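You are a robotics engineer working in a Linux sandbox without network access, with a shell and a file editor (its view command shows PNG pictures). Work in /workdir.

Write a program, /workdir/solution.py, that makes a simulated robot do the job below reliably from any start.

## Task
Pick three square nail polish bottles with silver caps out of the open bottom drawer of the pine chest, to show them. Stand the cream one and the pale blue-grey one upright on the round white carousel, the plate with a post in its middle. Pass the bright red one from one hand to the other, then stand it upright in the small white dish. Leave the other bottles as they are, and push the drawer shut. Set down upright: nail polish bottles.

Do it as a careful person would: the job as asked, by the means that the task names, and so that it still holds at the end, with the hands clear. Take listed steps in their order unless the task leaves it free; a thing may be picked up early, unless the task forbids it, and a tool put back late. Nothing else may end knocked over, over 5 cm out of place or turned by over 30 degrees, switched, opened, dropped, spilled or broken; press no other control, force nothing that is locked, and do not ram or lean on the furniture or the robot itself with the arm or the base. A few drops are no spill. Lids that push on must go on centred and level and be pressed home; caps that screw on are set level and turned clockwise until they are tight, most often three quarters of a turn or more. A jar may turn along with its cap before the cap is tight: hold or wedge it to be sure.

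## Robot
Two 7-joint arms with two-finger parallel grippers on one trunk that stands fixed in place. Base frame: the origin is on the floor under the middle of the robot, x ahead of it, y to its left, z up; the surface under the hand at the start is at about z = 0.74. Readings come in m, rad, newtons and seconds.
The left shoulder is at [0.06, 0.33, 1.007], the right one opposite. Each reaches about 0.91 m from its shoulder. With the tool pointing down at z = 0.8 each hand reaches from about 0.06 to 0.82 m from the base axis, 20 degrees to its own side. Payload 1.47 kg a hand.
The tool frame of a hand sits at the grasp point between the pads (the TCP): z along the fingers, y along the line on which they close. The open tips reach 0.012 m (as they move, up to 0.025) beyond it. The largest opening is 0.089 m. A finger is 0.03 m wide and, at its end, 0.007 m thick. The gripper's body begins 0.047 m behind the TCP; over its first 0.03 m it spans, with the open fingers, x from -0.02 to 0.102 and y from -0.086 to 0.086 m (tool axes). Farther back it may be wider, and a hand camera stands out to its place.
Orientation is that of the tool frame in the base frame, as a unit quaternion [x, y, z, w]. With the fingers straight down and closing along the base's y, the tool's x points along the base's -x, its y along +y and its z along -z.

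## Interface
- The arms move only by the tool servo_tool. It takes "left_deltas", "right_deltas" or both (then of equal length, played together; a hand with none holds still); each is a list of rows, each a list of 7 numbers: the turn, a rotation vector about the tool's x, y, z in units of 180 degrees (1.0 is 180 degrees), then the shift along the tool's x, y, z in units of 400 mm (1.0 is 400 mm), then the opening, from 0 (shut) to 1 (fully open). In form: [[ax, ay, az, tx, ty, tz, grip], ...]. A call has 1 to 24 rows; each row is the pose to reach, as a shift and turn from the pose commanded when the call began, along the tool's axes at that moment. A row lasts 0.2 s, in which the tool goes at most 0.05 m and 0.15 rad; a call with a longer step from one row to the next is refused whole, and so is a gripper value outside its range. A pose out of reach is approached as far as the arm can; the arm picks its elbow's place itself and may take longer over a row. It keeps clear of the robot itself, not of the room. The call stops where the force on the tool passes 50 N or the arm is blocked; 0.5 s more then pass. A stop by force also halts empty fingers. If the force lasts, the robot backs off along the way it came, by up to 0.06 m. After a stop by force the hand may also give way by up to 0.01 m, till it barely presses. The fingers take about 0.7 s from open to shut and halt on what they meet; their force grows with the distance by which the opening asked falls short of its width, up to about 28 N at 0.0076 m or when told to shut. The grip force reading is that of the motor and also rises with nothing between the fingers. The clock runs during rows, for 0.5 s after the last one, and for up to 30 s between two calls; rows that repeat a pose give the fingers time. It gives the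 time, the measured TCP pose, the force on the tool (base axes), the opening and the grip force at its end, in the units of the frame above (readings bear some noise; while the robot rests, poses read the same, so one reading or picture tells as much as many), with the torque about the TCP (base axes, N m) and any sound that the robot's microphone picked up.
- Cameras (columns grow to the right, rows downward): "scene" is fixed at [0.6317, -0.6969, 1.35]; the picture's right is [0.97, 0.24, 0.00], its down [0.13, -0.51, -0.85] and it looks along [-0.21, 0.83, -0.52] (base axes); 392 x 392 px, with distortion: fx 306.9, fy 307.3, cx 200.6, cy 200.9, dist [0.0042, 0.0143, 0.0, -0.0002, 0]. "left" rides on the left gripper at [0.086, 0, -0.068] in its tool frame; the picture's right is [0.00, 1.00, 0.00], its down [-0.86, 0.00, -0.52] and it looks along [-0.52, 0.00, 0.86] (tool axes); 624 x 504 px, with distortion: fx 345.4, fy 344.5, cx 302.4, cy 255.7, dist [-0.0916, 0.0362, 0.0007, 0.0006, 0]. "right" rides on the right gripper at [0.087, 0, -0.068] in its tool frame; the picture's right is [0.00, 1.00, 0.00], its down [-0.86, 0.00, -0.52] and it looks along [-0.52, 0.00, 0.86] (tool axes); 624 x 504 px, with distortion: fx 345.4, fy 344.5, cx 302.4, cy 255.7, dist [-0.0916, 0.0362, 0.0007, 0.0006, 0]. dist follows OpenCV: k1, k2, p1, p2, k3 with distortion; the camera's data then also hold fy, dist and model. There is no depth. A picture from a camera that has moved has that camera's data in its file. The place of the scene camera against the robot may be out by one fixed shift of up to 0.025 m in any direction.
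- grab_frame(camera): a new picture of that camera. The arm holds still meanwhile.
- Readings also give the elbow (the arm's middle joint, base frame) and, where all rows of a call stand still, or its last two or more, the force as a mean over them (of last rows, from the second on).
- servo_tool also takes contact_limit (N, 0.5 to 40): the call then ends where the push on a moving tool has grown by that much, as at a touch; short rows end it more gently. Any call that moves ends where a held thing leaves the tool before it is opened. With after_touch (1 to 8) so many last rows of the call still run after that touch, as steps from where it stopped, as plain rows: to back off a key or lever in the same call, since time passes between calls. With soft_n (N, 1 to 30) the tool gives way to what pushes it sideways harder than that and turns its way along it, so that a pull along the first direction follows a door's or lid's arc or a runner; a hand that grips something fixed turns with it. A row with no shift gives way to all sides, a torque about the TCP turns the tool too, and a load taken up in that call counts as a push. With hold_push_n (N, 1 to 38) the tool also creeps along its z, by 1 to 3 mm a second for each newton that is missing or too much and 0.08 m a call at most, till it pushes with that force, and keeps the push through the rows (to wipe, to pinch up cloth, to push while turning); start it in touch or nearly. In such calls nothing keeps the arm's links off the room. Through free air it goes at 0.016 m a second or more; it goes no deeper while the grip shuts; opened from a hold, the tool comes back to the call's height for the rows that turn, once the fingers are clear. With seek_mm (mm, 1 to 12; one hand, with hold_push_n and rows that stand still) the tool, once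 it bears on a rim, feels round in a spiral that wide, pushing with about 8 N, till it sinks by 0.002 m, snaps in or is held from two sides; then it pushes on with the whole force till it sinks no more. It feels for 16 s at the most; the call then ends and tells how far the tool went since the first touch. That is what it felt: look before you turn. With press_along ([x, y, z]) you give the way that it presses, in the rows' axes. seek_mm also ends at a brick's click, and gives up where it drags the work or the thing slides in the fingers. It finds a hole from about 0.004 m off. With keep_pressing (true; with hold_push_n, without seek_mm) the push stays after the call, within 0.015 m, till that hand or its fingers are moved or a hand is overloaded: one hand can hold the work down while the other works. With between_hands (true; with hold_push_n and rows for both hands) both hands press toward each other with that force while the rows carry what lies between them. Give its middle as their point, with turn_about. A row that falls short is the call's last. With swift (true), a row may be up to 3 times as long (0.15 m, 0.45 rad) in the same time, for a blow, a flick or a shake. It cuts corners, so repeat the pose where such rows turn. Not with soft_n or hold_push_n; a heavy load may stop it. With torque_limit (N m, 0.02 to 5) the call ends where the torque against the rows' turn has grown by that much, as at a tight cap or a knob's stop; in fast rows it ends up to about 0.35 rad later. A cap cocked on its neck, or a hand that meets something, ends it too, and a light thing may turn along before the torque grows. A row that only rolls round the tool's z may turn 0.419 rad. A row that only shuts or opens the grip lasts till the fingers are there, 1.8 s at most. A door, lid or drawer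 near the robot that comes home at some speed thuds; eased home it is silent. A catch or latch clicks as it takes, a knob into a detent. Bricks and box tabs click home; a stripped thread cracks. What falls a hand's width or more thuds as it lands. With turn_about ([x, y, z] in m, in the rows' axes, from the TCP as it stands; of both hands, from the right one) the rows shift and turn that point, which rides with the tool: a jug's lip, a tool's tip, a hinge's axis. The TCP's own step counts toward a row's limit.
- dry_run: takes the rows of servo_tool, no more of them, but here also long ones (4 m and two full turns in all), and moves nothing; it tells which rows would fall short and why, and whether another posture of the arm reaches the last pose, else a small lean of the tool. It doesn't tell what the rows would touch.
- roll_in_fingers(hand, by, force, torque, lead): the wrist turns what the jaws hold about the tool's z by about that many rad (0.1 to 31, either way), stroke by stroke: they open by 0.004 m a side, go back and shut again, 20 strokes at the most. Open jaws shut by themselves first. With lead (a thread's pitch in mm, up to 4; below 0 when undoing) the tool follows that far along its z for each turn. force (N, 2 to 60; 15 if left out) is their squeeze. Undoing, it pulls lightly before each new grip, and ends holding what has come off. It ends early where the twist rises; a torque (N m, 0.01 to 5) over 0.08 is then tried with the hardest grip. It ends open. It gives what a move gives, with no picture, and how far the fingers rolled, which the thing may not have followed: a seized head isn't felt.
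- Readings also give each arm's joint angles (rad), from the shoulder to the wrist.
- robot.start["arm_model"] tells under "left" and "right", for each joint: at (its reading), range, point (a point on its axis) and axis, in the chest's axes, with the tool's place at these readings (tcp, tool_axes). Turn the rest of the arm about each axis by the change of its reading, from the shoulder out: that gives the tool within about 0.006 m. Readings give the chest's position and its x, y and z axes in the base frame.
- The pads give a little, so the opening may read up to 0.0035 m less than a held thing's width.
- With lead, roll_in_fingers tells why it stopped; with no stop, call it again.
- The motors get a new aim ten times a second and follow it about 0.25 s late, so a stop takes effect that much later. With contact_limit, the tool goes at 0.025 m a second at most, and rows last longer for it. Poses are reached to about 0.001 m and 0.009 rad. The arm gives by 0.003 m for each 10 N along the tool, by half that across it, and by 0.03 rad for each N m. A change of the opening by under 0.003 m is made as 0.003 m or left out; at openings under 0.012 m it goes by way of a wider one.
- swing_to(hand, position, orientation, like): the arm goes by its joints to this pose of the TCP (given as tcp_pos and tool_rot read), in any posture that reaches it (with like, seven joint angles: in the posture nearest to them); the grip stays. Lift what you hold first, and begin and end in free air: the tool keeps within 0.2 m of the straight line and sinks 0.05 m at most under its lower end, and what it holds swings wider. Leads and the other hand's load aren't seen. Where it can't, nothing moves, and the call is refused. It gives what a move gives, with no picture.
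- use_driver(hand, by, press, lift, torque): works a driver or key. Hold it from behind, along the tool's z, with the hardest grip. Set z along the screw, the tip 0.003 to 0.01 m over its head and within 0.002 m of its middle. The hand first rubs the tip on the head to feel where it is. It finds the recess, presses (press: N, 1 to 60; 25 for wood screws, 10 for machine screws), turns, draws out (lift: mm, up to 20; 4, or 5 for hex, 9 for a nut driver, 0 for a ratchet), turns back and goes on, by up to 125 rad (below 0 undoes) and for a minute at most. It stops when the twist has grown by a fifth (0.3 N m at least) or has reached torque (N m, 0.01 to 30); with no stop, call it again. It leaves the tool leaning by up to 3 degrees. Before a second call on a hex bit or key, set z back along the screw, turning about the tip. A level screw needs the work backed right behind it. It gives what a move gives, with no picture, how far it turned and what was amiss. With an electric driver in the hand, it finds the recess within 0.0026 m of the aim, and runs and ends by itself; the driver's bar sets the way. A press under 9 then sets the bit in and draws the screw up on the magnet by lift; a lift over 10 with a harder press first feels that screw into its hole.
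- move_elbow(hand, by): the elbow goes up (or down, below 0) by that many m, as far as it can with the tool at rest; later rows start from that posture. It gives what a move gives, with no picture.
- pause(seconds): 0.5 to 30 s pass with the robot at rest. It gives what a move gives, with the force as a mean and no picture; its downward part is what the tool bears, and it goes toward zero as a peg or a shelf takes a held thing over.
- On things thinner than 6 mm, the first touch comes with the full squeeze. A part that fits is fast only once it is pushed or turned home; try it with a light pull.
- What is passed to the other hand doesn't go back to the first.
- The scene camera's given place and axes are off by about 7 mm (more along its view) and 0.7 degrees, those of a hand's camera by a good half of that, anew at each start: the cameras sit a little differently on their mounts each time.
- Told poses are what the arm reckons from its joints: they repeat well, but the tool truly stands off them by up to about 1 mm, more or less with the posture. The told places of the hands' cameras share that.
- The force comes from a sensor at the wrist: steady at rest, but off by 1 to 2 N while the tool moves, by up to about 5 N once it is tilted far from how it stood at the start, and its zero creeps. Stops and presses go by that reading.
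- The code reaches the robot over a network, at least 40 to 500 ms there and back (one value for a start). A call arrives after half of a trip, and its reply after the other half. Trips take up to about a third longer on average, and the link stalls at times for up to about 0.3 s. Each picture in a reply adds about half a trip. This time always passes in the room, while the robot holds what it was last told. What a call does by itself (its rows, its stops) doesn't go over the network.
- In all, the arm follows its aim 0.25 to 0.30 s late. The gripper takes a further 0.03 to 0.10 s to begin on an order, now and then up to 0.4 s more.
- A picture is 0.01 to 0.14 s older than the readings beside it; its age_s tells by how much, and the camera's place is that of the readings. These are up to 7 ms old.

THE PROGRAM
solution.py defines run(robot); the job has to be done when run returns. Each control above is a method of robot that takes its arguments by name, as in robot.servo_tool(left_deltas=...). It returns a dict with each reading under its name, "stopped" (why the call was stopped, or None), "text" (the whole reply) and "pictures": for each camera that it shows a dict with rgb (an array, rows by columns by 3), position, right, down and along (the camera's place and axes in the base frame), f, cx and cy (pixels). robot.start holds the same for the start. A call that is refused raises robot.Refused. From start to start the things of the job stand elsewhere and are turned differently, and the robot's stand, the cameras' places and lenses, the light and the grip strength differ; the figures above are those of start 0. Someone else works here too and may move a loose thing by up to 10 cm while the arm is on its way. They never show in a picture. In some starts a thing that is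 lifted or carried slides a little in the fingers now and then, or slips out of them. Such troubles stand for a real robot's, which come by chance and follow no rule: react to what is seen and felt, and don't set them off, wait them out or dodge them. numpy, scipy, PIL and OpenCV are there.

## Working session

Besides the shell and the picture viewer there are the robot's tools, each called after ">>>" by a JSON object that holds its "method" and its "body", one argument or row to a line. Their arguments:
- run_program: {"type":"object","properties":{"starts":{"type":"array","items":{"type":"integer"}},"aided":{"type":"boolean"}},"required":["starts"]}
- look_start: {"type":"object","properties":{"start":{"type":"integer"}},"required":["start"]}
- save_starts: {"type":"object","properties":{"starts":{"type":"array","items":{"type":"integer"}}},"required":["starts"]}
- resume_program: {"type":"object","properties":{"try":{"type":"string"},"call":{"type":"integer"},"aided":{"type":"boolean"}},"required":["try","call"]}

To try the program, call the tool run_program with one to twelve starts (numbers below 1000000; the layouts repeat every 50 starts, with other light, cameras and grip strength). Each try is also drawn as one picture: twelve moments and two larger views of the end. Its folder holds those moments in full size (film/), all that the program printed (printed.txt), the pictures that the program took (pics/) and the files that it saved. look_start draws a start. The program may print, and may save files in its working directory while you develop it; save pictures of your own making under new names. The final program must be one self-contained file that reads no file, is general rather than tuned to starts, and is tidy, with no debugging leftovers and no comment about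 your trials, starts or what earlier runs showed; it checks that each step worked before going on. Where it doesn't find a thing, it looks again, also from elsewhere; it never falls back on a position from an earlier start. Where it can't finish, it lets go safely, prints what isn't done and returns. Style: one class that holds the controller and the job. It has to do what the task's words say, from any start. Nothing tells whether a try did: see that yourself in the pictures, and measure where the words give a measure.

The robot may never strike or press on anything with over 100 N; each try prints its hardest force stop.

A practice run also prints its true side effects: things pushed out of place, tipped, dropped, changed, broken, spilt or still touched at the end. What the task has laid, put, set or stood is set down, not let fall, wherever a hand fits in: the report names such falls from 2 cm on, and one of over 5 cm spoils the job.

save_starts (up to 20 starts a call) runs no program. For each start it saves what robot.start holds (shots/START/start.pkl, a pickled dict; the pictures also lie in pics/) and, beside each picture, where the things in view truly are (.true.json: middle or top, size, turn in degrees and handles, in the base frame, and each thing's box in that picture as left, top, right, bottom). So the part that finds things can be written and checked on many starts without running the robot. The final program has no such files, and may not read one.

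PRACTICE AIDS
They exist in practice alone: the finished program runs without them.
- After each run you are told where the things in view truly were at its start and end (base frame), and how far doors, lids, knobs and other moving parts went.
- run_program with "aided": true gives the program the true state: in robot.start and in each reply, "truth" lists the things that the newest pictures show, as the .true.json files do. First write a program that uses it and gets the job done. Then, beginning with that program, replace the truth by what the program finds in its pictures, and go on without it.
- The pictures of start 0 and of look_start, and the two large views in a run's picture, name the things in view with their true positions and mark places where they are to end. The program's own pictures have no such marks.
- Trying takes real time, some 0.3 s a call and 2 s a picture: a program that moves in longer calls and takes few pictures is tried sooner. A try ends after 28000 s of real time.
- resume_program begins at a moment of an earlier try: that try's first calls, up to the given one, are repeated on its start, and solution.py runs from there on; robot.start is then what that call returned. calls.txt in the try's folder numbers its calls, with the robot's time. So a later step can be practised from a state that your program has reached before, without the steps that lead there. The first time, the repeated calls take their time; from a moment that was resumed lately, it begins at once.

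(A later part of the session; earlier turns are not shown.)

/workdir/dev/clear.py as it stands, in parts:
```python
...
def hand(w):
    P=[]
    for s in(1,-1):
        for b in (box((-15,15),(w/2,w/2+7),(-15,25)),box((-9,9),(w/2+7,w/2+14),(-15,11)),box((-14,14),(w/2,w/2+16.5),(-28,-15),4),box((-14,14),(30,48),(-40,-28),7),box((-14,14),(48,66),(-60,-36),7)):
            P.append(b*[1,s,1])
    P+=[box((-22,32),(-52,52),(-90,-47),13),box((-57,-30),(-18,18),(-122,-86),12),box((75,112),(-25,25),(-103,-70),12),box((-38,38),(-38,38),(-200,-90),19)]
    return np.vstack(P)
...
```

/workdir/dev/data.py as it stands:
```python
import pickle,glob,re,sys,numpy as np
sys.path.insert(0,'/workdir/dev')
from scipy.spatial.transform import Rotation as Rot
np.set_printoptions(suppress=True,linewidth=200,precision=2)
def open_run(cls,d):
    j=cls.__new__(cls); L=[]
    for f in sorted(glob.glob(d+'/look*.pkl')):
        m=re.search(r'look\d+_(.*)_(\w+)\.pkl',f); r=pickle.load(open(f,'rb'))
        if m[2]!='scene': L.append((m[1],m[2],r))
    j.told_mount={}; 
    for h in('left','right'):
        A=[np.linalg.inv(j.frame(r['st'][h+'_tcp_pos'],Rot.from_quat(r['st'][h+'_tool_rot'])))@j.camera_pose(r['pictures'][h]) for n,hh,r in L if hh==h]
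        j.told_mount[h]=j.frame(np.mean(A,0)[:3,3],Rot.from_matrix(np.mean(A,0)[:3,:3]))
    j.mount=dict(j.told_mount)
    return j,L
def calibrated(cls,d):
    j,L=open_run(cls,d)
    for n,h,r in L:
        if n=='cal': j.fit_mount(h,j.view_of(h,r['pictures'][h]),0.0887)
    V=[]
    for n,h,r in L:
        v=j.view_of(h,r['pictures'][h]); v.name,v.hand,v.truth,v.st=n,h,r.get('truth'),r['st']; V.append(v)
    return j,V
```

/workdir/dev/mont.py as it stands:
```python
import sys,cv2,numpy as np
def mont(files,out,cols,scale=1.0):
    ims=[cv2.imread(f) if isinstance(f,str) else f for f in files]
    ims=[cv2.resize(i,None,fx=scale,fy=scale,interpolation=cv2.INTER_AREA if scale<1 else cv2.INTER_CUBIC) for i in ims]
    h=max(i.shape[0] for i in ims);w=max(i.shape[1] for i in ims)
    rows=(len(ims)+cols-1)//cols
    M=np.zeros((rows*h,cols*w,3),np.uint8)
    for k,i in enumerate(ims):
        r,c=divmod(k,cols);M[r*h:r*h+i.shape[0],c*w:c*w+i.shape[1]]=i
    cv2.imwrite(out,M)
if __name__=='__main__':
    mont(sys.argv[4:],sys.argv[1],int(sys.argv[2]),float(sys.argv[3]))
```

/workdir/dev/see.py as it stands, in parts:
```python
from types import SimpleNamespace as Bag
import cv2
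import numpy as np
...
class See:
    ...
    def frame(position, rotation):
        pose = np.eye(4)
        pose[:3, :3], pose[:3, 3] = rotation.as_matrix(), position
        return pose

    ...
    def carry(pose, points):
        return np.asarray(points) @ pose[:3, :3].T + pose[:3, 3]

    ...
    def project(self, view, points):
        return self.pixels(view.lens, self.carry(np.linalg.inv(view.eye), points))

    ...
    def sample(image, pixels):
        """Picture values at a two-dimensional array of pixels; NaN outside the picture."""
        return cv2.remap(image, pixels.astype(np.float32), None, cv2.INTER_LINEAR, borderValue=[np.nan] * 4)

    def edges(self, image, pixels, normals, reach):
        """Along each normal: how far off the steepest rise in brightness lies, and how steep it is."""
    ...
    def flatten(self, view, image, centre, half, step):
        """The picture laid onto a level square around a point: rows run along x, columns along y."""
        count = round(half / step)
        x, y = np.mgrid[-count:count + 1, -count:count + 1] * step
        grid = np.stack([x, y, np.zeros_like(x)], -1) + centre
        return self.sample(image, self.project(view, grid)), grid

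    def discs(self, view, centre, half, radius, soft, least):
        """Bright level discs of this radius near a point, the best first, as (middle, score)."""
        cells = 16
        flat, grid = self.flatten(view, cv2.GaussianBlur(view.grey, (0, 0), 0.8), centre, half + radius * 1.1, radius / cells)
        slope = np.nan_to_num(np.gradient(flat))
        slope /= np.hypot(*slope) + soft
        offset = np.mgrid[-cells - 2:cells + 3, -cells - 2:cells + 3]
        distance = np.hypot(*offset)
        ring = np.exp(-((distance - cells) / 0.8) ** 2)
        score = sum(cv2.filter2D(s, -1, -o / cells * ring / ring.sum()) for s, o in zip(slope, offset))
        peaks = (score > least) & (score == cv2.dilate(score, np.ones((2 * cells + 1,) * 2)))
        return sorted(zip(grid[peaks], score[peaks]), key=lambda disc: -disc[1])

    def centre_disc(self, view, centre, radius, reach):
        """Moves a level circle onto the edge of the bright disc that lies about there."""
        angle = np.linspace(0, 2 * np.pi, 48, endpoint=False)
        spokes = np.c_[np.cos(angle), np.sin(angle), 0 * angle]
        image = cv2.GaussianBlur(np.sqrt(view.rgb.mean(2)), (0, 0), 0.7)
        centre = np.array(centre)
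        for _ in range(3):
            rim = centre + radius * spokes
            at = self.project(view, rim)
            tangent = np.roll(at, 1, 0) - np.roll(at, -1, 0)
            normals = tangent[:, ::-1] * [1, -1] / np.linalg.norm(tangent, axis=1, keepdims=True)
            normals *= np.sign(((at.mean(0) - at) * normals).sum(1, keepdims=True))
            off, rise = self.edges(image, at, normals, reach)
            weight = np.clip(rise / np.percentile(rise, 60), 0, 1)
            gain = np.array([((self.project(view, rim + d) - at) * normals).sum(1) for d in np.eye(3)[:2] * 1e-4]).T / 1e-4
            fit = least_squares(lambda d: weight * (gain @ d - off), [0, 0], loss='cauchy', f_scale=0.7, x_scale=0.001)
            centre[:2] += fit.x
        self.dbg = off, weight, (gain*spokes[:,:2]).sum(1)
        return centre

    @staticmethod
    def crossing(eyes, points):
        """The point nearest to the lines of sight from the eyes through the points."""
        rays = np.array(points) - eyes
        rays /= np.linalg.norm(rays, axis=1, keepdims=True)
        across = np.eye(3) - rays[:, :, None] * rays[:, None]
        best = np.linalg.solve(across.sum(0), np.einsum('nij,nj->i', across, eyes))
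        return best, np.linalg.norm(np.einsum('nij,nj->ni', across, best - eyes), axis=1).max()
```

View /tmp/m1.png

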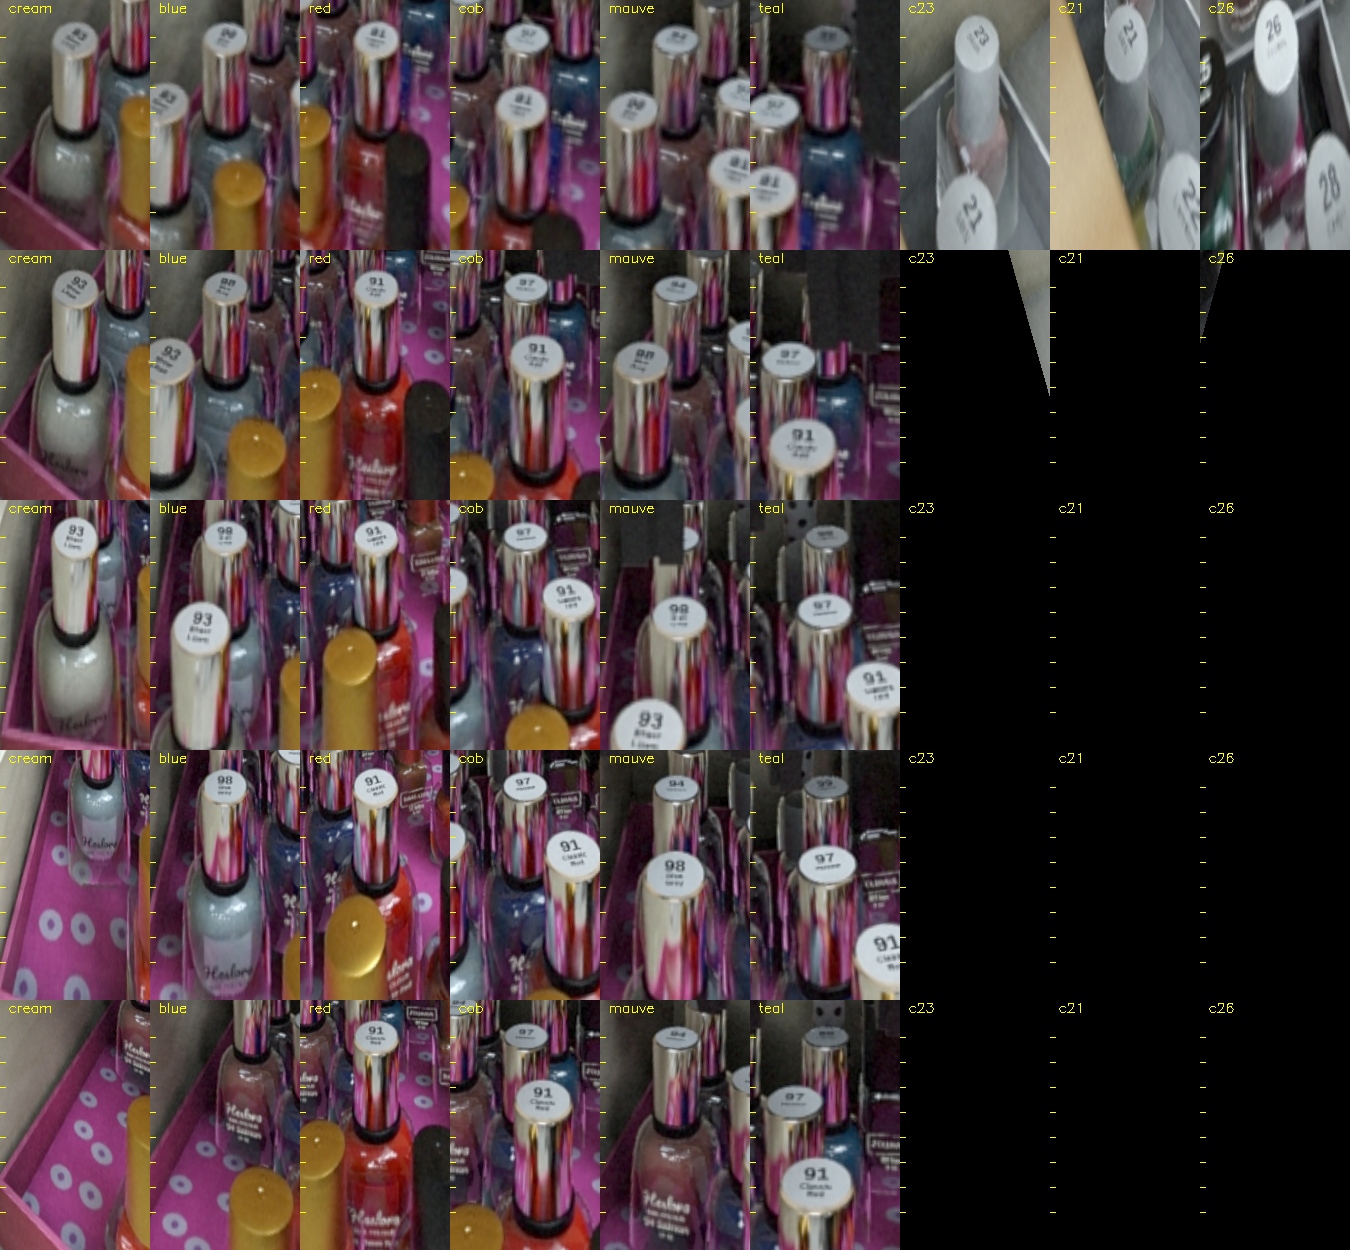

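```bash
cd /workdir; cat >> dev/see.py <<'E'

    LABEL = 0.0091

    def labels(self, views, centre, half):
        """The middles of the white cap labels that two or more of the views agree on."""
        eyes = np.array([view.eye[:3, 3] for view in views])
        sights = [(n, self.centre_disc(view, middle, self.LABEL, 2.5)) for n, view in enumerate(views)
                  for middle, _ in self.discs(view, centre, half, self.LABEL, 0.03, 0.55)]
        groups = []
        for (a, first), (b, second) in itertools.combinations(sights, 2):
            if a == b or np.linalg.norm(first - second) > 0.015:
                continue
            top, miss = self.crossing(eyes[[a, b]], [first, second])
            if miss < 0.0012 and abs(top[2] - centre[2]) < 0.012:
                agree = [(n, p) for n, p in sights if self.crossing(eyes[[n]], [p], top) < 0.0015]
                groups.append((-len(agree), miss, agree))
        tops = []
        for _, _, agree in sorted(groups, key=lambda group: group[:2]):
            top, _ = self.crossing(eyes[[n for n, _ in agree]], [p for _, p in agree])
            if all(np.linalg.norm(top - other) > 0.015 for other in tops):
                tops.append(top)
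        return tops

    def band(self, view, top, radius, depths, spread):
        """Points round a bottle's axis, on the side that faces the camera."""
        towards = view.eye[:3, 3] - top
        depth, angle = np.meshgrid(depths, np.arctan2(towards[1], towards[0]) + np.linspace(-spread, spread, 15), indexing='ij')
        return top + np.stack([radius * np.cos(angle), radius * np.sin(angle), -depth], -1)

    def hidden(self, view, points, tops):
        """Which points lie behind the cap of one of these bottles."""
        ray = view.eye[:3, 3] - points
        mask = np.zeros(points.shape[:-1], bool)
        for top in tops:
            for drop in np.arange(0, 0.04, 0.004):
                reach = (top[2] - drop - points[..., 2:]) / ray[..., 2:]
                mask |= (reach[..., 0] > 0) & (np.linalg.norm((points + reach * ray - top)[..., :2], axis=-1) < 0.0115)
        return mask

    def features(self, view, top, others):
        face = self.sample(view.rgb, self.project(view, self.flatten(view, view.grey, top, 0.005, 0.001)[1])).reshape(-1, 3)
        white = np.percentile(face, 75, axis=0)
        side = self.band(view, top, 0.01, np.linspace(0.008, 0.024, 5), 1.0)
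        collar = self.band(view, top, 0.01, np.linspace(0.028, 0.036, 9), 0.6)
        shoulder = self.band(view, top, 0.0115, np.linspace(0.039, 0.043, 4), 0.6)
        S, C, B = (self.sample(view.rgb, self.project(view, p)) / white for p in (side, collar, shoulder))
        hid = self.hidden(view, shoulder, others)
        L = np.log(S + 0.03)
        shine = np.median(np.abs(L[:, 2:] - 2 * L[:, 1:-1] + L[:, :-2]).max(2).mean(1))
        b = np.median(B[~hid], axis=0) if (~hid).any() else np.full(3, np.nan)
        return white, shine, np.median(C.mean(2), axis=1).min(), hid.mean(), b[1], np.log(b[0] / b[1]), np.log(b[2] / b[1])
E
python3 - <<'E'
s=open('/workdir/dev/see.py').read()
s=s.replace("import cv2","import itertools\nimport cv2")
s=s.replace("def crossing(eyes, points):","def crossing(eyes, points, probe=None):").replace("        best = np.linalg.solve(across.sum(0)","        if probe is not None: return np.linalg.norm(across[0] @ (probe - eyes[0]))\n        best = np.linalg.solve(across.sum(0)")
open('/workdir/dev/see.py','w').write(s)
E
cat > /tmp/t2.py <<'E'
import sys; sys.path.insert(0,'dev')
from data import *; from see import *; import time,warnings; warnings.simplefilter('ignore')
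caps=dict(cream=(716,124,874),blue=(752,116,876),red=(739,75,876),cob=(773,83,876),mauve=(796,117,876),teal=(819,74,876),c23=(602,125,869),c21=(575,94,869),c22=(573,61,869),c27=(570,15,869),c28=(567,-29,869),c26=(595,-21,869),g14=(707,25,870))
F={}
for d in sorted(glob.glob('runs/008_*')):
    j,V=calibrated(See,d); H=np.array([t for t in V[0].truth if t['name']=='bottom drawer'][0]['handles'][0])-[.505,.002,.87]
    S=[v for v in V if v.name=='survey']; t=time.time()
    tops=j.labels(S,np.array([.69,.002,.874])+H,0.15); o=''
    for p in tops:
        q=(p-H)*1000; k=min(caps,key=lambda k:np.linalg.norm(q-caps[k])); k=k if np.linalg.norm(q-caps[k])<8 else str(q.astype(int)); o+=' %s:%.1f'%(k,q[2])
        for n,v in enumerate(S):
            f=j.features(v,p,[x for x in tops if x is not p])
            if np.isfinite(f[1]) and f[3]<0.6: F.setdefault((k,n),[]).append([*f[0],*f[1:]])
    print(d[-7:],'%.1fs'%(time.time()-t),o)
print('white rgb | shine collar hid | G R/G B/G')
for k in sorted(F):
    A=np.array(F[k]); print('%-6s'%k[0],k[1],len(A),'w%3d'%np.nanmean(A[:,1]),' '.join('%5.2f..%5.2f '%(np.nanmin(A[:,c]),np.nanmax(A[:,c])) for c in (3,4,6,7,8)))
E
python3 /tmp/t2.py
```

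```text
start11 0.9s  red:876.3 cream:873.7 cob:876.9 [726 -76 861]:861.3 blue:876.7 teal:878.1 c26:866.9 c21:866.8 mauve:875.8 c27:866.4 c23:866.9 [ 835 -115  871]:871.6 c22:868.5 g14:865.3 [ 807 -114  863]:863.8
start12 0.9s  cob:874.6 cream:871.7 red:874.2 teal:875.2 mauve:875.1 blue:874.3 [ 798 -105  868]:868.3 c27:868.3 c23:865.6 c26:866.5 c21:866.2 c22:867.0
start13 0.9s  red:875.4 cream:872.8 blue:875.2 cob:875.6 c23:867.2 c26:867.3 c27:867.4 c21:867.3 mauve:876.6 [ 805 -114  863]:863.3 c22:867.1 [ 833 -114  871]:871.3 teal:876.1
start15 0.9s  red:875.5 cream:873.0 cob:876.0 [ 836 -115  871]:871.2 [726 -75 861]:861.6 teal:876.6 blue:875.6 c22:865.9 [ 807 -113  863]:863.6 c26:866.5 mauve:876.1 c23:867.1 c27:864.9 c21:866.3
start16 1.0s  cob:876.4 red:875.8 cream:872.8 g14:874.4 [727 -77 861]:861.8 teal:877.1 blue:876.1 c21:866.5 g14:864.4 c27:867.0 c23:865.9 c26:866.7 mauve:874.8 c22:868.1
start17 0.9s  cob:877.0 red:876.4 cream:873.1 teal:878.2 blue:876.6 [725 -75 864]:864.3 c27:867.4 [697  29 878]:878.2 c26:867.0 mauve:874.1 c21:866.5 [ 808 -116  863]:864.0 c22:867.9 c23:866.4
_start8 0.8s  cob:876.7 red:876.4 cream:873.5 blue:876.4 [803 118 873]:873.1 c21:866.8 c27:867.0 c23:866.3 teal:877.7 c22:866.2 [706 123 883]:883.7 c26:866.1
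_start9 0.9s  cob:875.8 red:875.4 teal:876.3 [722 -72 865]:865.3 [ 835 -114  871]:871.6 blue:875.8 cream:873.0 [754 -72 873]:873.3 [ 798 -107  869]:869.4 c22:866.9 c21:867.4 mauve:876.3 c23:866.4 c26:866.3 c27:867.7
white rgb | shine collar hid | G R/G B/G
[ 798 -105  868] 0 1 w179  0.04.. 0.04   0.21.. 0.21   0.15.. 0.15   0.29.. 0.29  -0.05..-0.05 
[ 798 -105  868] 1 1 w152  0.04.. 0.04   0.18.. 0.18   0.15.. 0.15   0.29.. 0.29  -0.02..-0.02 
[ 798 -105  868] 2 1 w166  0.04.. 0.04   0.16.. 0.16   0.16.. 0.16   0.24.. 0.24  -0.01..-0.01 
[ 798 -107  869] 0 1 w188  0.04.. 0.04   0.21.. 0.21   0.15.. 0.15   0.18.. 0.18  -0.03..-0.03 
[ 805 -114  863] 0 1 w189  0.03.. 0.03   0.18.. 0.18   0.16.. 0.16   0.18.. 0.18  -0.00..-0.00 
[ 805 -114  863] 1 1 w184  0.03.. 0.03   0.13.. 0.13   0.18.. 0.18   0.17.. 0.17  -0.01..-0.01 
[ 805 -114  863] 2 1 w187  0.04.. 0.04   0.12.. 0.12   0.18.. 0.18   0.17.. 0.17  -0.03..-0.03 
[ 807 -113  863] 0 1 w167  0.04.. 0.04   0.18.. 0.18   0.16.. 0.16   0.30.. 0.30  -0.01..-0.01 
[ 807 -113  863] 1 1 w181  0.03.. 0.03   0.13.. 0.13   0.17.. 0.17   0.23.. 0.23  -0.01..-0.01 
[ 807 -113  863] 2 1 w177  0.03.. 0.03   0.10.. 0.10   0.18.. 0.18   0.23.. 0.23  -0.02..-0.02 
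[ 807 -114  863] 0 1 w142  0.03.. 0.03   0.22.. 0.22   0.17.. 0.17   0.10.. 0.10  -0.07..-0.07 
[ 807 -114  863] 1 1 w153  0.03.. 0.03   0.16.. 0.16   0.16.. 0.16   0.15.. 0.15  -0.02..-0.02 
[ 807 -114  863] 2 1 w146  0.05.. 0.05   0.16.. 0.16   0.19.. 0.19   0.11.. 0.11  -0.03..-0.03 
[ 808 -116  863] 0 1 w171  0.03.. 0.03   0.17.. 0.17   0.17.. 0.17   0.19.. 0.19  -0.01..-0.01 
[ 808 -116  863] 1 1 w162  0.02.. 0.02   0.19.. 0.19   0.18.. 0.18   0.22.. 0.22  -0.02..-0.02 
[ 808 -116  863] 2 1 w172  0.04.. 0.04   0.17.. 0.17   0.18.. 0.18   0.20.. 0.20  -0.01..-0.01 
[ 833 -114  871] 0 1 w 36  0.37.. 0.37   2.19.. 2.19   0.23.. 0.23   0.47.. 0.47   0.45.. 0.45 
[ 833 -114  871] 1 1 w 48  0.54.. 0.54   0.59.. 0.59   1.06.. 1.06  -0.26..-0.26   0.43.. 0.43 
[ 833 -114  871] 2 1 w 54  0.68.. 0.68   0.62.. 0.62   0.55.. 0.55  -0.07..-0.07   0.42.. 0.42 
[ 835 -114  871] 1 1 w 56  0.47.. 0.47   0.63.. 0.63   0.78.. 0.78  -0.22..-0.22   0.37.. 0.37 
[ 835 -114  871] 2 1 w 47  0.55.. 0.55   0.81.. 0.81   1.13.. 1.13  -0.28..-0.28   0.48.. 0.48 
[ 835 -114  871] 3 1 w 58  0.65.. 0.65   0.72.. 0.72   0.91.. 0.91  -0.23..-0.23   0.44.. 0.44 
[ 835 -115  871] 1 1 w 39  0.53.. 0.53   0.70.. 0.70   1.09.. 1.09  -0.23..-0.23   0.47.. 0.47 
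[ 835 -115  871] 2 1 w 40  0.62.. 0.62   0.64.. 0.64   0.54.. 0.54  -0.13..-0.13   0.34.. 0.34 
[ 835 -115  871] 3 1 w 46  0.60.. 0.60   0.70.. 0.70   0.84.. 0.84  -0.20..-0.20   0.45.. 0.45 
[ 836 -115  871] 1 1 w 46  0.51.. 0.51   0.67.. 0.67   0.71.. 0.71  -0.20..-0.20   0.41.. 0.41 
[ 836 -115  871] 2 1 w 45  0.74.. 0.74   0.65.. 0.65   0.59.. 0.59  -0.08..-0.08   0.44.. 0.44 
[ 836 -115  871] 3 1 w 56  0.76.. 0.76   0.68.. 0.68   0.93.. 0.93  -0.21..-0.21   0.44.. 0.44 
[697  29 878] 0 1 w133  0.28.. 0.28   0.41.. 0.41   0.24.. 0.24   0.17.. 0.17   0.57.. 0.57 
[697  29 878] 1 1 w146  0.38.. 0.38   0.43.. 0.43   0.20.. 0.20   0.23.. 0.23   0.70.. 0.70 
[697  29 878] 2 1 w150  0.42.. 0.42   0.37.. 0.37   0.25.. 0.25   0.27.. 0.27   0.61.. 0.61 
[697  29 878] 3 1 w160  0.35.. 0.35   0.45.. 0.45   0.18.. 0.18   0.31.. 0.31   0.72.. 0.72 
[706 123 883] 0 1 w129  0.28.. 0.28   0.27.. 0.27   0.69.. 0.69  -0.00..-0.00  -0.09..-0.09 
[706 123 883] 1 1 w185  0.33.. 0.33   0.12.. 0.12   0.65.. 0.65   0.03.. 0.03  -0.10..-0.10 
[706 123 883] 2 1 w113  0.47.. 0.47   0.26.. 0.26   0.90.. 0.90  -0.00..-0.00  -0.06..-0.06 
[706 123 883] 3 1 w177  0.50.. 0.50   0.42.. 0.42   0.61.. 0.61   0.04.. 0.04  -0.10..-0.10 
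[722 -72 865] 0 1 w224  0.40.. 0.40   0.03.. 0.03   0.05.. 0.05   0.87.. 0.87   0.32.. 0.32 
[722 -72 865] 1 1 w252  0.28.. 0.28   0.02.. 0.02   0.03.. 0.03   0.40.. 0.40  -0.06..-0.06 
[722 -72 865] 2 1 w232  0.37.. 0.37   0.02.. 0.02   0.03.. 0.03   0.20.. 0.20  -0.03..-0.03 
[725 -75 864] 0 1 w213  0.21.. 0.21   0.03.. 0.03   0.03.. 0.03   1.18.. 1.18   0.32.. 0.32 
[725 -75 864] 1 1 w203  0.20.. 0.20   0.02.. 0.02   0.02.. 0.02   0.22.. 0.22   0.01.. 0.01 
[725 -75 864] 2 1 w212  0.19.. 0.19   0.02.. 0.02   0.02.. 0.02   0.01.. 0.01   0.05.. 0.05 
[726 -75 861] 0 1 w212  0.29.. 0.29   0.02.. 0.02   0.02.. 0.02   1.32.. 1.32   0.41.. 0.41 
[726 -75 861] 1 1 w227  0.31.. 0.31   0.01.. 0.01   0.02.. 0.02   0.13.. 0.13  -0.10..-0.10 
[726 -75 861] 2 1 w220  0.27.. 0.27   0.01.. 0.01   0.02.. 0.02   0.10.. 0.10   0.09.. 0.09 
[726 -76 861] 0 1 w183  0.26.. 0.26   0.02.. 0.02   0.02.. 0.02   1.39.. 1.39   0.29.. 0.29 
[726 -76 861] 1 1 w192  0.34.. 0.34   0.02.. 0.02   0.02.. 0.02   0.21.. 0.21  -0.00..-0.00 
[726 -76 861] 2 1 w178  0.27.. 0.27   0.01.. 0.01   0.02.. 0.02   0.02.. 0.02  -0.07..-0.07 
[727 -77 861] 0 1 w205  0.13.. 0.13   0.03.. 0.03   0.03.. 0.03   1.21.. 1.21   0.36.. 0.36 
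[727 -77 861] 1 1 w233  0.13.. 0.13   0.02.. 0.02   0.03.. 0.03   0.17.. 0.17   0.01.. 0.01 
[727 -77 861] 2 1 w211  0.14.. 0.14   0.02.. 0.02   0.02.. 0.02   0.03.. 0.03   0.12.. 0.12 
[754 -72 873] 1 1 w123  0.23.. 0.23   0.18.. 0.18   0.12.. 0.12   0.04.. 0.04  -0.10..-0.10 
[754 -72 873] 2 1 w106  0.27.. 0.27   0.33.. 0.33   0.11.. 0.11   0.11.. 0.11  -0.13..-0.13 
[803 118 873] 0 1 w148  0.60.. 0.60   0.02.. 0.02   0.37.. 0.37   0.32.. 0.32  -0.03..-0.03 
blue   0 8 w136  0.40.. 0.91   0.01.. 0.04   0.37.. 0.44   0.28.. 0.45  -0.73..-0.03 
blue   2 8 w111  0.74.. 1.47   0.01.. 0.03   0.51.. 0.62  -0.13.. 0.01  -0.01.. 0.07 
c21    0 8 w154  0.08.. 0.14   0.17.. 0.31   0.24.. 0.92   0.01.. 0.27  -0.45..-0.09 
c21    1 8 w172  0.10.. 0.24   0.12.. 0.87   0.34.. 0.93   0.06.. 0.26  -0.41..-0.14 
c22    0 8 w157  0.10.. 0.18   0.23.. 1.09   0.82.. 1.12   0.13.. 0.20  -0.35..-0.25 
c22    1 8 w161  0.13.. 0.32   0.13.. 0.91   0.49.. 0.93   0.04.. 0.30  -0.45..-0.22 
c23    1 8 w209  0.07.. 0.11   0.16.. 0.19   0.23.. 0.37  -0.01.. 0.07  -0.05.. 0.02 
c26    0 8 w205  0.12.. 0.22   0.08.. 0.14   0.08.. 0.24   0.03.. 0.16  -0.07.. 0.14 
c27    0 8 w149  0.09.. 0.36   0.93.. 1.10   1.06.. 1.12   0.19.. 0.21  -0.33..-0.31 
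c27    1 8 w155  0.17.. 0.47   0.09.. 1.13   0.55.. 1.20  -0.01.. 0.23  -0.37..-0.01 
cob    1 8 w148  0.39.. 0.80   0.02.. 0.10   0.16.. 1.03  -0.09.. 0.05   0.29.. 0.56 
cob    3 8 w162  0.57.. 0.98   0.01.. 0.02   0.15.. 0.20  -0.10.. 0.02   0.33.. 0.55 
cream  0 8 w121  0.27.. 0.60   0.01.. 0.10   0.66.. 0.74  -0.03.. 0.02  -0.09..-0.06 
cream  1 8 w166  0.18.. 0.44   0.02.. 0.12   0.73.. 0.86   0.00.. 0.02  -0.10..-0.08 
cream  2 8 w115  0.45.. 0.71   0.02.. 0.07   0.90.. 1.00  -0.02..-0.00  -0.07..-0.05 
cream  3 8 w171  0.29.. 0.60   0.03.. 0.06   0.70.. 0.79  -0.00.. 0.02  -0.12..-0.09 
g14    0 3 w125  0.22.. 0.34   0.36.. 0.39   0.25.. 0.40  -0.11.. 0.07   0.64.. 0.68 
g14    1 3 w154  0.23.. 0.40   0.37.. 0.41   0.23.. 0.32  -0.03.. 0.12   0.62.. 0.68 
g14    2 2 w139  0.34.. 0.38   0.35.. 0.49   0.20.. 0.40  -0.07.. 0.33   0.66.. 0.81 
g14    3 3 w149  0.24.. 0.36   0.18.. 0.43   0.20.. 0.24   0.06.. 0.26   0.57.. 0.77 
mauve  0 7 w130  0.32.. 0.68   0.01.. 0.06   0.29.. 0.42   0.26.. 0.42  -0.07..-0.01 
mauve  2 5 w123  0.55.. 1.00   0.01.. 0.03   0.25.. 0.39   0.32.. 0.47  -0.09..-0.03 
red    0 8 w150  0.45.. 0.86   0.02.. 0.06   0.11.. 0.17   0.93.. 1.51  -0.20..-0.09 
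red    1 8 w174  0.41.. 1.09   0.03.. 0.09   0.13.. 0.24   0.86.. 1.37  -0.70..-0.24 
red    2 8 w146  0.82.. 1.53   0.01.. 0.03   0.10.. 0.15   1.20.. 1.71  -0.44..-0.09 
red    3 8 w176  0.80.. 1.37   0.03.. 0.10   0.16.. 0.44   0.49.. 1.15  -1.59..-0.59 
teal   0 8 w 70  0.39.. 1.02   0.03.. 0.09   0.50.. 0.72  -0.31..-0.17   0.15.. 0.26 
teal   2 7 w 18  0.33.. 1.39   0.09.. 0.44   0.82.. 3.46  -0.67..-0.39   0.27.. 0.33 
```

```bash
cd /workdir; python3 - <<'E'
import sys; sys.path.insert(0,'dev')
from data import *; from see import *; import time
from mont import mont
ims=[]; P=[]
for d in sorted(glob.glob('runs/008_*')):
    j,V=calibrated(See,d); T=V[0].truth
    dish=np.array([t for t in T if t['name']=='trinket dish'][0]['centre']); car=np.array([t for t in T if t['name']=='polish carousel'][0]['top'])
    o=d[-7:]
    for nm,c,zs,rs in(('dish',dish,[0.764],np.arange(0.050,0.060,0.001)),('car',car,[0.772,0.776,0.78],np.arange(0.076,0.094,0.001))):
        for v in V[:4]:
            best=max([(s,r,z,p) for r in rs for z in zs for p,s in j.discs(v,[c[0],c[1],z],0.02,r,0.02,0.3)[:1]],key=lambda t:t[0],default=None)
            if best and best[0]>0.5: o+=' | %s %s%s %.2f r%.0f z%.0f %s'%(nm,v.name[0],v.hand[0],best[0],best[1]*1000,best[2]*1000,np.round((best[3]-c)[:2]*1000))
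    print(o)
    if len(ims)<8:
        for v in (V[1],V[3]):
            f,g=j.flatten(v,v.rgb,[car[0],car[1],0.776],0.11,0.0006); ims.append(np.nan_to_num(f).astype(np.uint8)[:,:,::-1])
    # post top by triangulation
    vs=[V[1],V[3]]
    b=max(((sum(max([s for p,s in j.discs(v,[car[0],car[1],z],0.001,r,0.02,0.1) if np.linalg.norm(p[:2]-car[:2])<0.005],default=0) for v in vs),z,r) for z in np.arange(0.83,0.90,0.004) for r in(0.007,0.009,0.011)))
    P.append(b)
print(np.round(P,3))
mont(ims,'/tmp/m1.png',4,1.0)
E
```

```text
start11 | dish cr 0.85 r53 z764 [-3.  0.] | dish cl 0.83 r53 z764 [0. 0.] | dish tr 0.79 r53 z764 [-3. -3.] | dish fl 0.84 r53 z764 [0. 0.] | car cl 0.61 r76 z772 [ 5. 10.] | car fl 0.52 r77 z776 [10.  0.]
start12 | dish cr 0.83 r53 z764 [ 0. -3.] | dish cl 0.83 r53 z764 [-3.  0.] | dish tr 0.77 r53 z764 [ 0. -3.] | car cl 0.60 r76 z776 [ 0. 10.] | car fl 0.61 r76 z772 [10.  0.]
start13 | dish cr 0.85 r53 z764 [0. 0.] | dish tr 0.86 r53 z764 [0. 0.] | car cl 0.65 r77 z776 [ 0. 10.] | car fl 0.58 r76 z780 [5. 0.]
start15 | dish cr 0.56 r53 z764 [-3.  0.] | dish cl 0.66 r53 z764 [0. 0.] | dish tr 0.87 r54 z764 [0. 0.] | dish fl 0.84 r53 z764 [0. 0.] | car cl 0.63 r76 z780 [ 0. 10.] | car fl 0.58 r76 z772 [10.  5.]
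start16 | dish cr 0.74 r53 z764 [ 0. -3.] | dish cl 0.87 r54 z764 [0. 0.] | dish tr 0.82 r53 z764 [ 3. -3.] | dish fl 0.84 r54 z764 [0. 0.] | car cl 0.60 r76 z772 [ 0. 10.] | car fl 0.53 r76 z776 [ -5. -19.]
start17 | dish cr 0.85 r54 z764 [0. 0.] | dish cl 0.64 r54 z764 [0. 0.] | dish tr 0.85 r54 z764 [3. 0.] | dish fl 0.85 r54 z764 [0. 0.] | car cl 0.62 r76 z772 [10.  5.] | car fl 0.55 r76 z780 [10. -5.]
_start8 | dish cr 0.84 r53 z764 [ 0. -3.] | dish tr 0.81 r53 z764 [ 3. -3.] | car cl 0.62 r76 z772 [10.  5.] | car fl 0.57 r76 z780 [10. -5.]
_start9 | dish cr 0.82 r53 z764 [-3.  0.] | dish tr 0.82 r53 z764 [-3.  0.] | dish fl 0.81 r53 z764 [-3.  0.] | car cl 0.61 r76 z776 [5. 5.] | car fl 0.58 r77 z772 [10.  0.]
[[0.88 0.87 0.01]
 [0.88 0.87 0.01]
 [0.95 0.88 0.01]
 [0.85 0.87 0.01]
 [0.8  0.87 0.01]
 [0.91 0.87 0.01]
 [0.84 0.87 0.01]
 [0.89 0.87 0.01]]
```

View /tmp/m1.png

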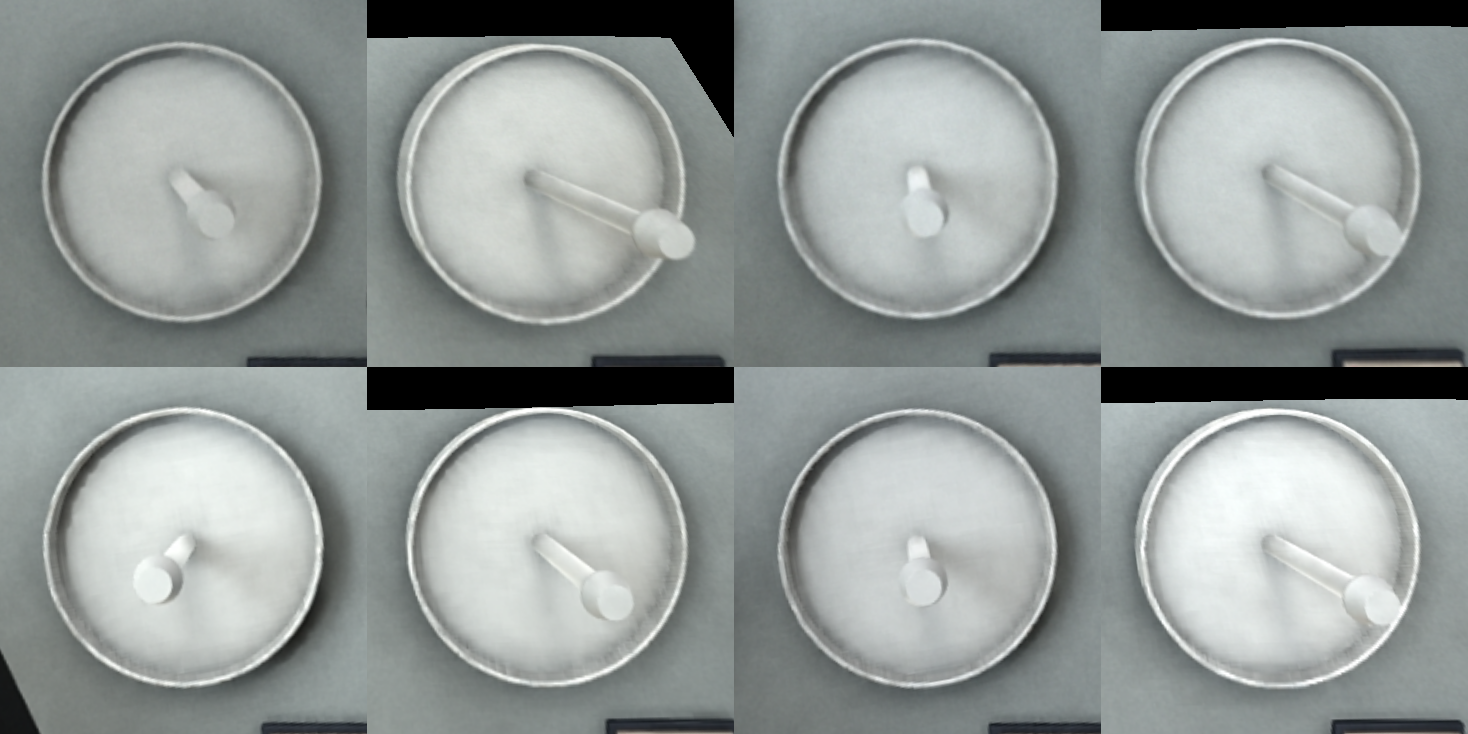

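```bash
cd /workdir; python3 - <<'E'
s=open('dev/see.py').read()
s=s.replace("        cells = 16\n","        cells = max(16, round(radius / 0.0015))\n")
s=s[:s.index("    def features")]
s+='''
    def find_front(self, view):
        """The drawer's front, by the lower edge of its pine face: a frame there with x into the drawer."""
        step, length = 0.002, 0.348
        flat, grid = self.flatten(view, view.rgb, [0.55, 0, 0.777], 0.5, step)
        warmth = np.log((flat[..., 0] + 5) / (flat[..., 2] + 5))
        wood = np.nan_to_num(np.clip((warmth - np.nanmedian(warmth[:250]) - 0.15) / 0.3, 0, 1))
        x, y = np.mgrid[-60:61, -100:101] * step
        best = 0, None
        for turn in np.radians(np.arange(-25, 25.1, 1)):
            u, v = x * np.cos(turn) + y * np.sin(turn), np.abs(y * np.cos(turn) - x * np.sin(turn))
            parts = [((u > 0) & (u < 0.016) & (v < length / 2), 1), ((u < 0) & (u > -0.016) & (v < length / 2), -1),
                     ((u > 0) & (u < 0.016) & (v < length / 2) & (v > length / 2 - 0.016), 0.3),
                     ((u > 0) & (u < 0.016) & (v > length / 2) & (v < length / 2 + 0.016), -0.3)]
            score = cv2.filter2D(wood, -1, sum(weight * part / part.sum() for part, weight in parts))
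            if score.max() > best[0]:
                best = score.max(), self.frame(grid.reshape(-1, 3)[score.argmax()], Rot.from_rotvec([0, 0, turn]))
        return best

    def wall_gap(self, view, drawer, top):
        """How far the nearer side wall of the drawer is from a cap's middle, and the way to it."""
        local = self.carry(np.linalg.inv(drawer), top)
        way = drawer[:3, 1] * np.sign(local[1])
        gap = 0.149 - abs(local[1])
        line = np.r_[top[:2], 0.893] + gap * way + np.outer(np.linspace(-0.05, 0, 15), drawer[:3, 0])
        at = self.project(view, line)
        across = self.project(view, line + 0.001 * way) - at
        scale = np.linalg.norm(across, axis=1)
        off, rise = self.edges(cv2.GaussianBlur(view.grey, (0, 0), 1), at, across / scale[:, None], 20)
        return gap, gap + np.median(off / scale) / 1000, np.median(rise), np.std(off / scale)

    SHADES = {'cream': ([0, -0.09, -0.25], [0.07, 0.06, 0.3]),
              'blue-grey': ([-0.13, 0.07, -0.55], [0.08, 0.06, 0.3]),
              'red': ([1.4, -0.15, -2.0], [0.5, 0.4, 0.6])}

    def describe(self, views, top, others):
        """How much a bottle's shoulder looks like each wanted colour, and whether its cap is silver."""
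        votes, shine, collars, dbg = [], [], [], []
        for view in views:
            label = self.flatten(view, view.rgb, top, 0.005, 0.001)[0].reshape(-1, 3)
            white = np.percentile(label, 75, axis=0)
            bands = [self.band(view, top, 0.010, np.linspace(0.008, 0.024, 5), 1.0),
                     self.band(view, top, 0.010, np.linspace(0.028, 0.036, 9), 0.6),
                     self.band(view, top, 0.0112, np.linspace(0.038, 0.042, 5), 0.9)]
            side, collar, shoulder = (np.log((self.sample(view.rgb, self.project(view, band)) + 2) / white) for band in bands)
            if not white.min() > 45 or np.isnan(shoulder).any():
                continue
            shine.append(np.median(np.abs(np.diff(side, 2, axis=1)).max(2).mean(1)))
            collars.append(np.median(collar.mean(2), axis=1).min())
            shade = np.stack([shoulder[..., 0] - shoulder[..., 1], shoulder[..., 2] - shoulder[..., 1], shoulder[..., 1]], -1)
            seen = ~self.hidden(view, bands[2], others)
            votes.append([np.mean(seen * np.exp(-0.5 * (((shade - mean) / spread) ** 2).sum(-1))) for mean, spread in self.SHADES.values()])
            dbg.append(np.median(shade[seen],0) if seen.mean()>.5 else np.full(3,np.nan))
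        self.dbg = dbg
        if not votes: return np.zeros(3), 0, 0
        return np.max(votes, 0), np.median(shine), np.median(collars)
'''
open('dev/see.py','w').write(s)
E
cat > /tmp/t3.py <<'E'
import sys; sys.path.insert(0,'dev')
from data import *; from see import *; import time,warnings; warnings.simplefilter('ignore')
caps=dict(cream=(716,124,874),blue=(752,116,876),red=(739,75,876),cob=(773,83,876),mauve=(796,117,876),teal=(819,74,876),c23=(602,125,869),c21=(575,94,869),c22=(573,61,869),c27=(570,15,869),c28=(567,-29,869),c26=(595,-21,869),g14=(707,25,870))
F={}; SH={}
for d in sorted(glob.glob('runs/008_*')):
    j,V=calibrated(See,d); T=V[0].truth; H=np.array([t for t in T if t['name']=='bottom drawer'][0]['handles'][0])-[.505,.002,.87]
    dish=np.array([t for t in T if t['name']=='trinket dish'][0]['centre']); car=np.array([t for t in T if t['name']=='polish carousel'][0]['top'])
    t=time.time(); s,D=j.find_front(V[3]); o='%s front %.2f %s %.0f %.1fs'%(d[-7:],s,np.round((D[:3,3]-H)[:2]*1000),np.degrees(np.arctan2(D[1,0],D[0,0])),time.time()-t)
    for nm,c,z,r in(('dish',dish,0.764,0.0535),('car',car,0.776,0.084)):
        o+=' | '+nm
        for v in V[:4]:
            ds=j.discs(v,[0.4,0,z],0.5,r,0.02,0.2); g=[(j.centre_disc(v,p,r,3),s) for p,s in ds if np.linalg.norm((p-c)[:2])<0.01]; b=[s for p,s in ds if np.linalg.norm((p-c)[:2])>0.01]
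            o+=' %d/%d'%(g[0][1]*100 if g else 0,max(b,default=0)*100)+(str(np.round((g[0][0]-c)[:2]*1000).astype(int)) if g else '')
    print(o)
    S=[v for v in V if v.name=='survey']; Hv=[v for v in V if v.name=='hover']
    tops=j.labels(S,np.array([.69,.002,.874])+H,0.15); o=''
    for p in tops:
        q=(p-H)*1000; k=min(caps,key=lambda k:np.linalg.norm(q-caps[k])); k=k if np.linalg.norm(q-caps[k])<8 else 'other'
        vo,sh,co=j.describe(S,p,[x for x in tops if x is not p]); F.setdefault(k,[]).append([*vo,sh,co])
        if k in('cream','blue','red'):
            i=['cream','blue','red'].index(k)
            for v in Hv[2*i:2*i+2]:
                ds=j.discs(v,p,0.0,j.LABEL,0.03,0.3); P=j.centre_disc(v,ds[0][0],j.LABEL,3)
                o+=' %s[%.1f %.1f]'%(k[0],*((P-p)[:2]*1000))
                if i==0: o+=' gap %.1f %.1f r%.2f sd%.1f'%(*(np.array(j.wall_gap(v,D,P))*[1000,1000,1,1]),)
            vo,sh,co=j.describe(Hv[2*i:2*i+1],p,[]); F.setdefault(k+'H',[]).append([*vo,sh,co]); SH.setdefault(k,[]).append(j.dbg[0])
    print('      ',o)
for k in sorted(F):
    A=np.array(F[k]); print('%-6s'%k,len(A),' '.join('%5.2f..%5.2f '%(np.nanmin(A[:,c]),np.nanmax(A[:,c])) for c in range(5)))
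for k in SH: print(k,np.mean(SH[k],0),np.std(SH[k],0))
E
python3 /tmp/t3.py
```

```text
start11 front 1.15 [528.   4.] 0 0.5s | dish 85/34[-2 -1] 86/35[-1  1] 85/40[-2 -2] 86/50[1 0] | car 0/26 85/28[-1 -1] 0/40 73/41[ 0 -3]
        r[-0.2 0.1] r[-0.8 -0.1] c[-0.3 0.2] gap 29.0 25.4 r0.31 sd0.0 c[-0.9 0.4] gap 28.8 24.8 r0.30 sd0.2 b[-0.6 0.7] b[-1.3 0.3]
start12 front 1.14 [524.   4.] 0 0.4s | dish 86/32[ 1 -3] 85/37[-1  1] 86/40[ 2 -2] 44/50[-1  0] | car 0/37 87/29[-3  0] 0/31 80/40[-3 -3]
        c[-0.1 -0.5] gap 27.8 25.1 r0.30 sd0.0 c[-0.9 0.0] gap 27.3 24.3 r0.30 sd0.1 r[2.0 0.1] r[0.4 -0.4] b[1.4 -0.4] b[2.8 -0.1]Traceback (most recent call last):
  File "/tmp/t3.py", line 12, in <module>
    ds=j.discs(v,[0.4,0,z],0.5,r,0.02,0.2); g=[(j.centre_disc(v,p,r,3),s) for p,s in ds if np.linalg.norm((p-c)[:2])<0.01]; b=[s for p,s in ds if np.linalg.norm((p-c)[:2])>0.01]
                                                ~~~~~~~~~~~~~^^^^^^^^^
  File "/workdir/dev/see.py", line 128, in centre_disc
    fit = least_squares(lambda d: weight * (gain @ d - off), [0, 0], loss='cauchy', f_scale=0.7, x_scale=0.001)
    return func(*args, **kwargs)
    raise ValueError("Residuals are not finite in the initial point.")
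ValueError: Residuals are not finite in the initial point.
```

```bash
cd /workdir; sed -i 's|np.clip(rise / np.percentile(rise, 60), 0, 1)|np.clip(rise / max(np.percentile(rise, 60), 0.01), 0, 1)|; s|np.r_\[top\[:2\], 0.893\]|np.r_[top[:2], 0.888]|' dev/see.py; python3 /tmp/t3.py
```

```text
start11 front 1.15 [528.   4.] 0 0.4s | dish 85/34[-2 -1] 86/35[-1  1] 85/40[-2 -2] 86/50[1 0] | car 0/26 85/28[-1 -1] 0/40 73/41[ 0 -3]
        r[-0.2 0.1] r[-0.8 -0.1] c[-0.3 0.2] gap 29.0 27.1 r0.28 sd0.0 c[-0.9 0.4] gap 28.8 27.1 r0.29 sd0.1 b[-0.6 0.7] b[-1.3 0.3]
start12 front 1.14 [524.   4.] 0 0.4s | dish 86/32[ 1 -3] 85/37[-1  1] 86/40[ 2 -2] 44/50[-1  0] | car 0/37 87/29[-3  0] 0/31 80/40[-3 -3]
        c[-0.1 -0.5] gap 27.8 27.0 r0.29 sd0.0 c[-0.9 0.0] gap 27.3 27.0 r0.28 sd1.6 r[2.0 0.1] r[0.4 -0.4] b[1.4 -0.4] b[2.8 -0.1]
start13 front 1.15 [524.   2.] 0 0.4s | dish 86/31[1 1] 0/34 88/45[1 1] 32/54[0 1] | car 45/27[-1 -3] 86/27[-2  0] 0/44 77/40[-2 -2]
        r[0.3 0.0] r[1.3 0.4] c[0.4 -0.1] gap 26.9 27.0 r0.33 sd0.0 c[0.4 0.2] gap 26.6 27.1 r0.32 sd2.0 b[0.4 -0.2] b[1.6 0.2]
start15 front 1.18 [526.   2.] 0 0.4s | dish 60/32[-2  0] 73/36[-1  1] 86/40[-1 -1] 86/56[-1  0] | car 0/36 85/29[-1  0] 0/33 79/42[-1 -3]
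        r[0.4 -0.1] r[1.2 0.3] c[0.3 0.1] gap 25.9 27.2 r0.31 sd0.0 c[0.4 0.2] gap 25.8 27.5 r0.30 sd0.1 b[0.6 0.1] b[0.1 0.3]
start16 front 1.16 [526.   1.] 0 0.4s | dish 79/31[ 0 -2] 86/35[0 1] 88/40[ 2 -3] 88/50[0 0] | car 0/24 85/27[-1 -2] 0/35 70/39[ 0 -5]
        r[0.9 0.2] r[1.0 0.4] c[0.7 0.4] gap 26.2 27.2 r0.26 sd0.1 c[0.8 0.2] gap 26.3 27.4 r0.25 sd0.1 b[0.7 0.5] b[0.9 0.3]
start17 front 1.14 [528.   1.] 0 0.4s | dish 86/30[ 1 -1] 65/34[-1  1] 86/44[ 2 -1] 85/52[0 0] | car 0/26 87/25[ 0 -2] 0/37 77/39[ 0 -4]
        r[-0.0 0.6] r[-0.1 0.4] c[0.3 0.5] gap 25.9 27.4 r0.27 sd0.1 c[0.4 0.3] gap 26.1 27.6 r0.26 sd1.4 b[-0.5 0.8] b[-0.3 0.5]
_start8 front 1.13 [530.   0.] 0 0.4s | dish 85/34[ 1 -1] 0/36 87/46[ 2 -2] 0/51 | car 0/36 86/29[ 1 -1] 0/37 80/39[ 1 -5]
        r[-0.7 0.5] r[-0.3 0.8] c[-0.4 0.5] gap 24.5 27.4 r0.27 sd0.1 c[-0.5 0.4] gap 24.6 27.6 r0.28 sd1.9 b[-0.2 0.5] b[-0.0 0.7]
_start9 front 1.14 [524.   2.] 0 0.5s | dish 87/30[-2  0] 0/35 88/40[-2 -1] 85/52[-2  1] | car 0/34 84/24[-3 -2] 0/30 81/40[-2 -3]
        r[0.9 0.0] r[2.0 0.6] b[0.7 0.4] b[0.9 0.3] c[0.4 -0.2] gap 26.9 27.4 r0.29 sd0.0 c[1.1 -0.0] gap 26.8 27.6 r0.30 sd1.5
blue   8  0.04.. 0.08   0.58.. 0.73   0.00.. 0.01   0.68.. 1.38  -3.55..-1.89 
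blueH  8  0.03.. 0.18   0.16.. 0.55   0.00.. 0.03   0.78.. 1.54  -3.26..-0.15 
c21    8  0.00.. 0.06   0.00.. 0.02   0.00.. 0.01   0.11.. 0.20  -1.77..-0.64 
c22    8  0.04.. 0.09   0.00.. 0.01   0.00.. 0.01   0.14.. 0.26  -1.67..-0.02 
c23    8  0.00.. 0.02   0.00.. 0.03   0.01.. 0.03   0.07.. 0.10  -1.37..-1.18 
c26    8  0.00.. 0.01   0.00.. 0.03   0.02.. 0.04   0.14.. 0.24  -2.95..-2.07 
c27    8  0.00.. 0.06   0.00.. 0.07   0.00.. 0.01   0.18.. 0.41  -1.08.. 0.10 
cob    8  0.00.. 0.01   0.01.. 0.04   0.00.. 0.00   0.37.. 0.76  -2.67..-1.33 
cream  8  0.68.. 0.85   0.01.. 0.03   0.00.. 0.00   0.29.. 0.62  -3.24..-2.31 
creamH 8  0.66.. 0.84   0.00.. 0.00   0.00.. 0.00   0.43.. 0.80  -3.12..-2.69 
g14    3  0.00.. 0.00   0.00.. 0.00   0.01.. 0.02   0.25.. 0.39  -1.05..-0.87 
mauve  7  0.00.. 0.01   0.00.. 0.00   0.04.. 0.06   0.48.. 0.89  -3.80..-2.76 
other  19  0.00.. 0.70   0.00.. 0.02   0.00.. 0.12   0.00.. 0.64  -3.74.. 0.00 
red    8  0.00.. 0.00   0.00.. 0.00   0.40.. 0.48   0.67.. 1.40  -3.65..-2.60 
redH   8  0.00.. 0.00   0.00.. 0.00   0.34.. 0.46   1.30.. 2.08  -3.72..-3.46 
teal   8  0.00.. 0.00   0.02.. 0.12   0.00.. 0.00   0.39.. 0.97  -2.73..-0.21 
red [ 1.63 -0.33 -2.05] [0.1  0.06 0.09]
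cream [ 0.02 -0.1  -0.21] [0.   0.   0.04]
blue [-0.08  0.02 -0.37] [0.05 0.01 0.06]
```

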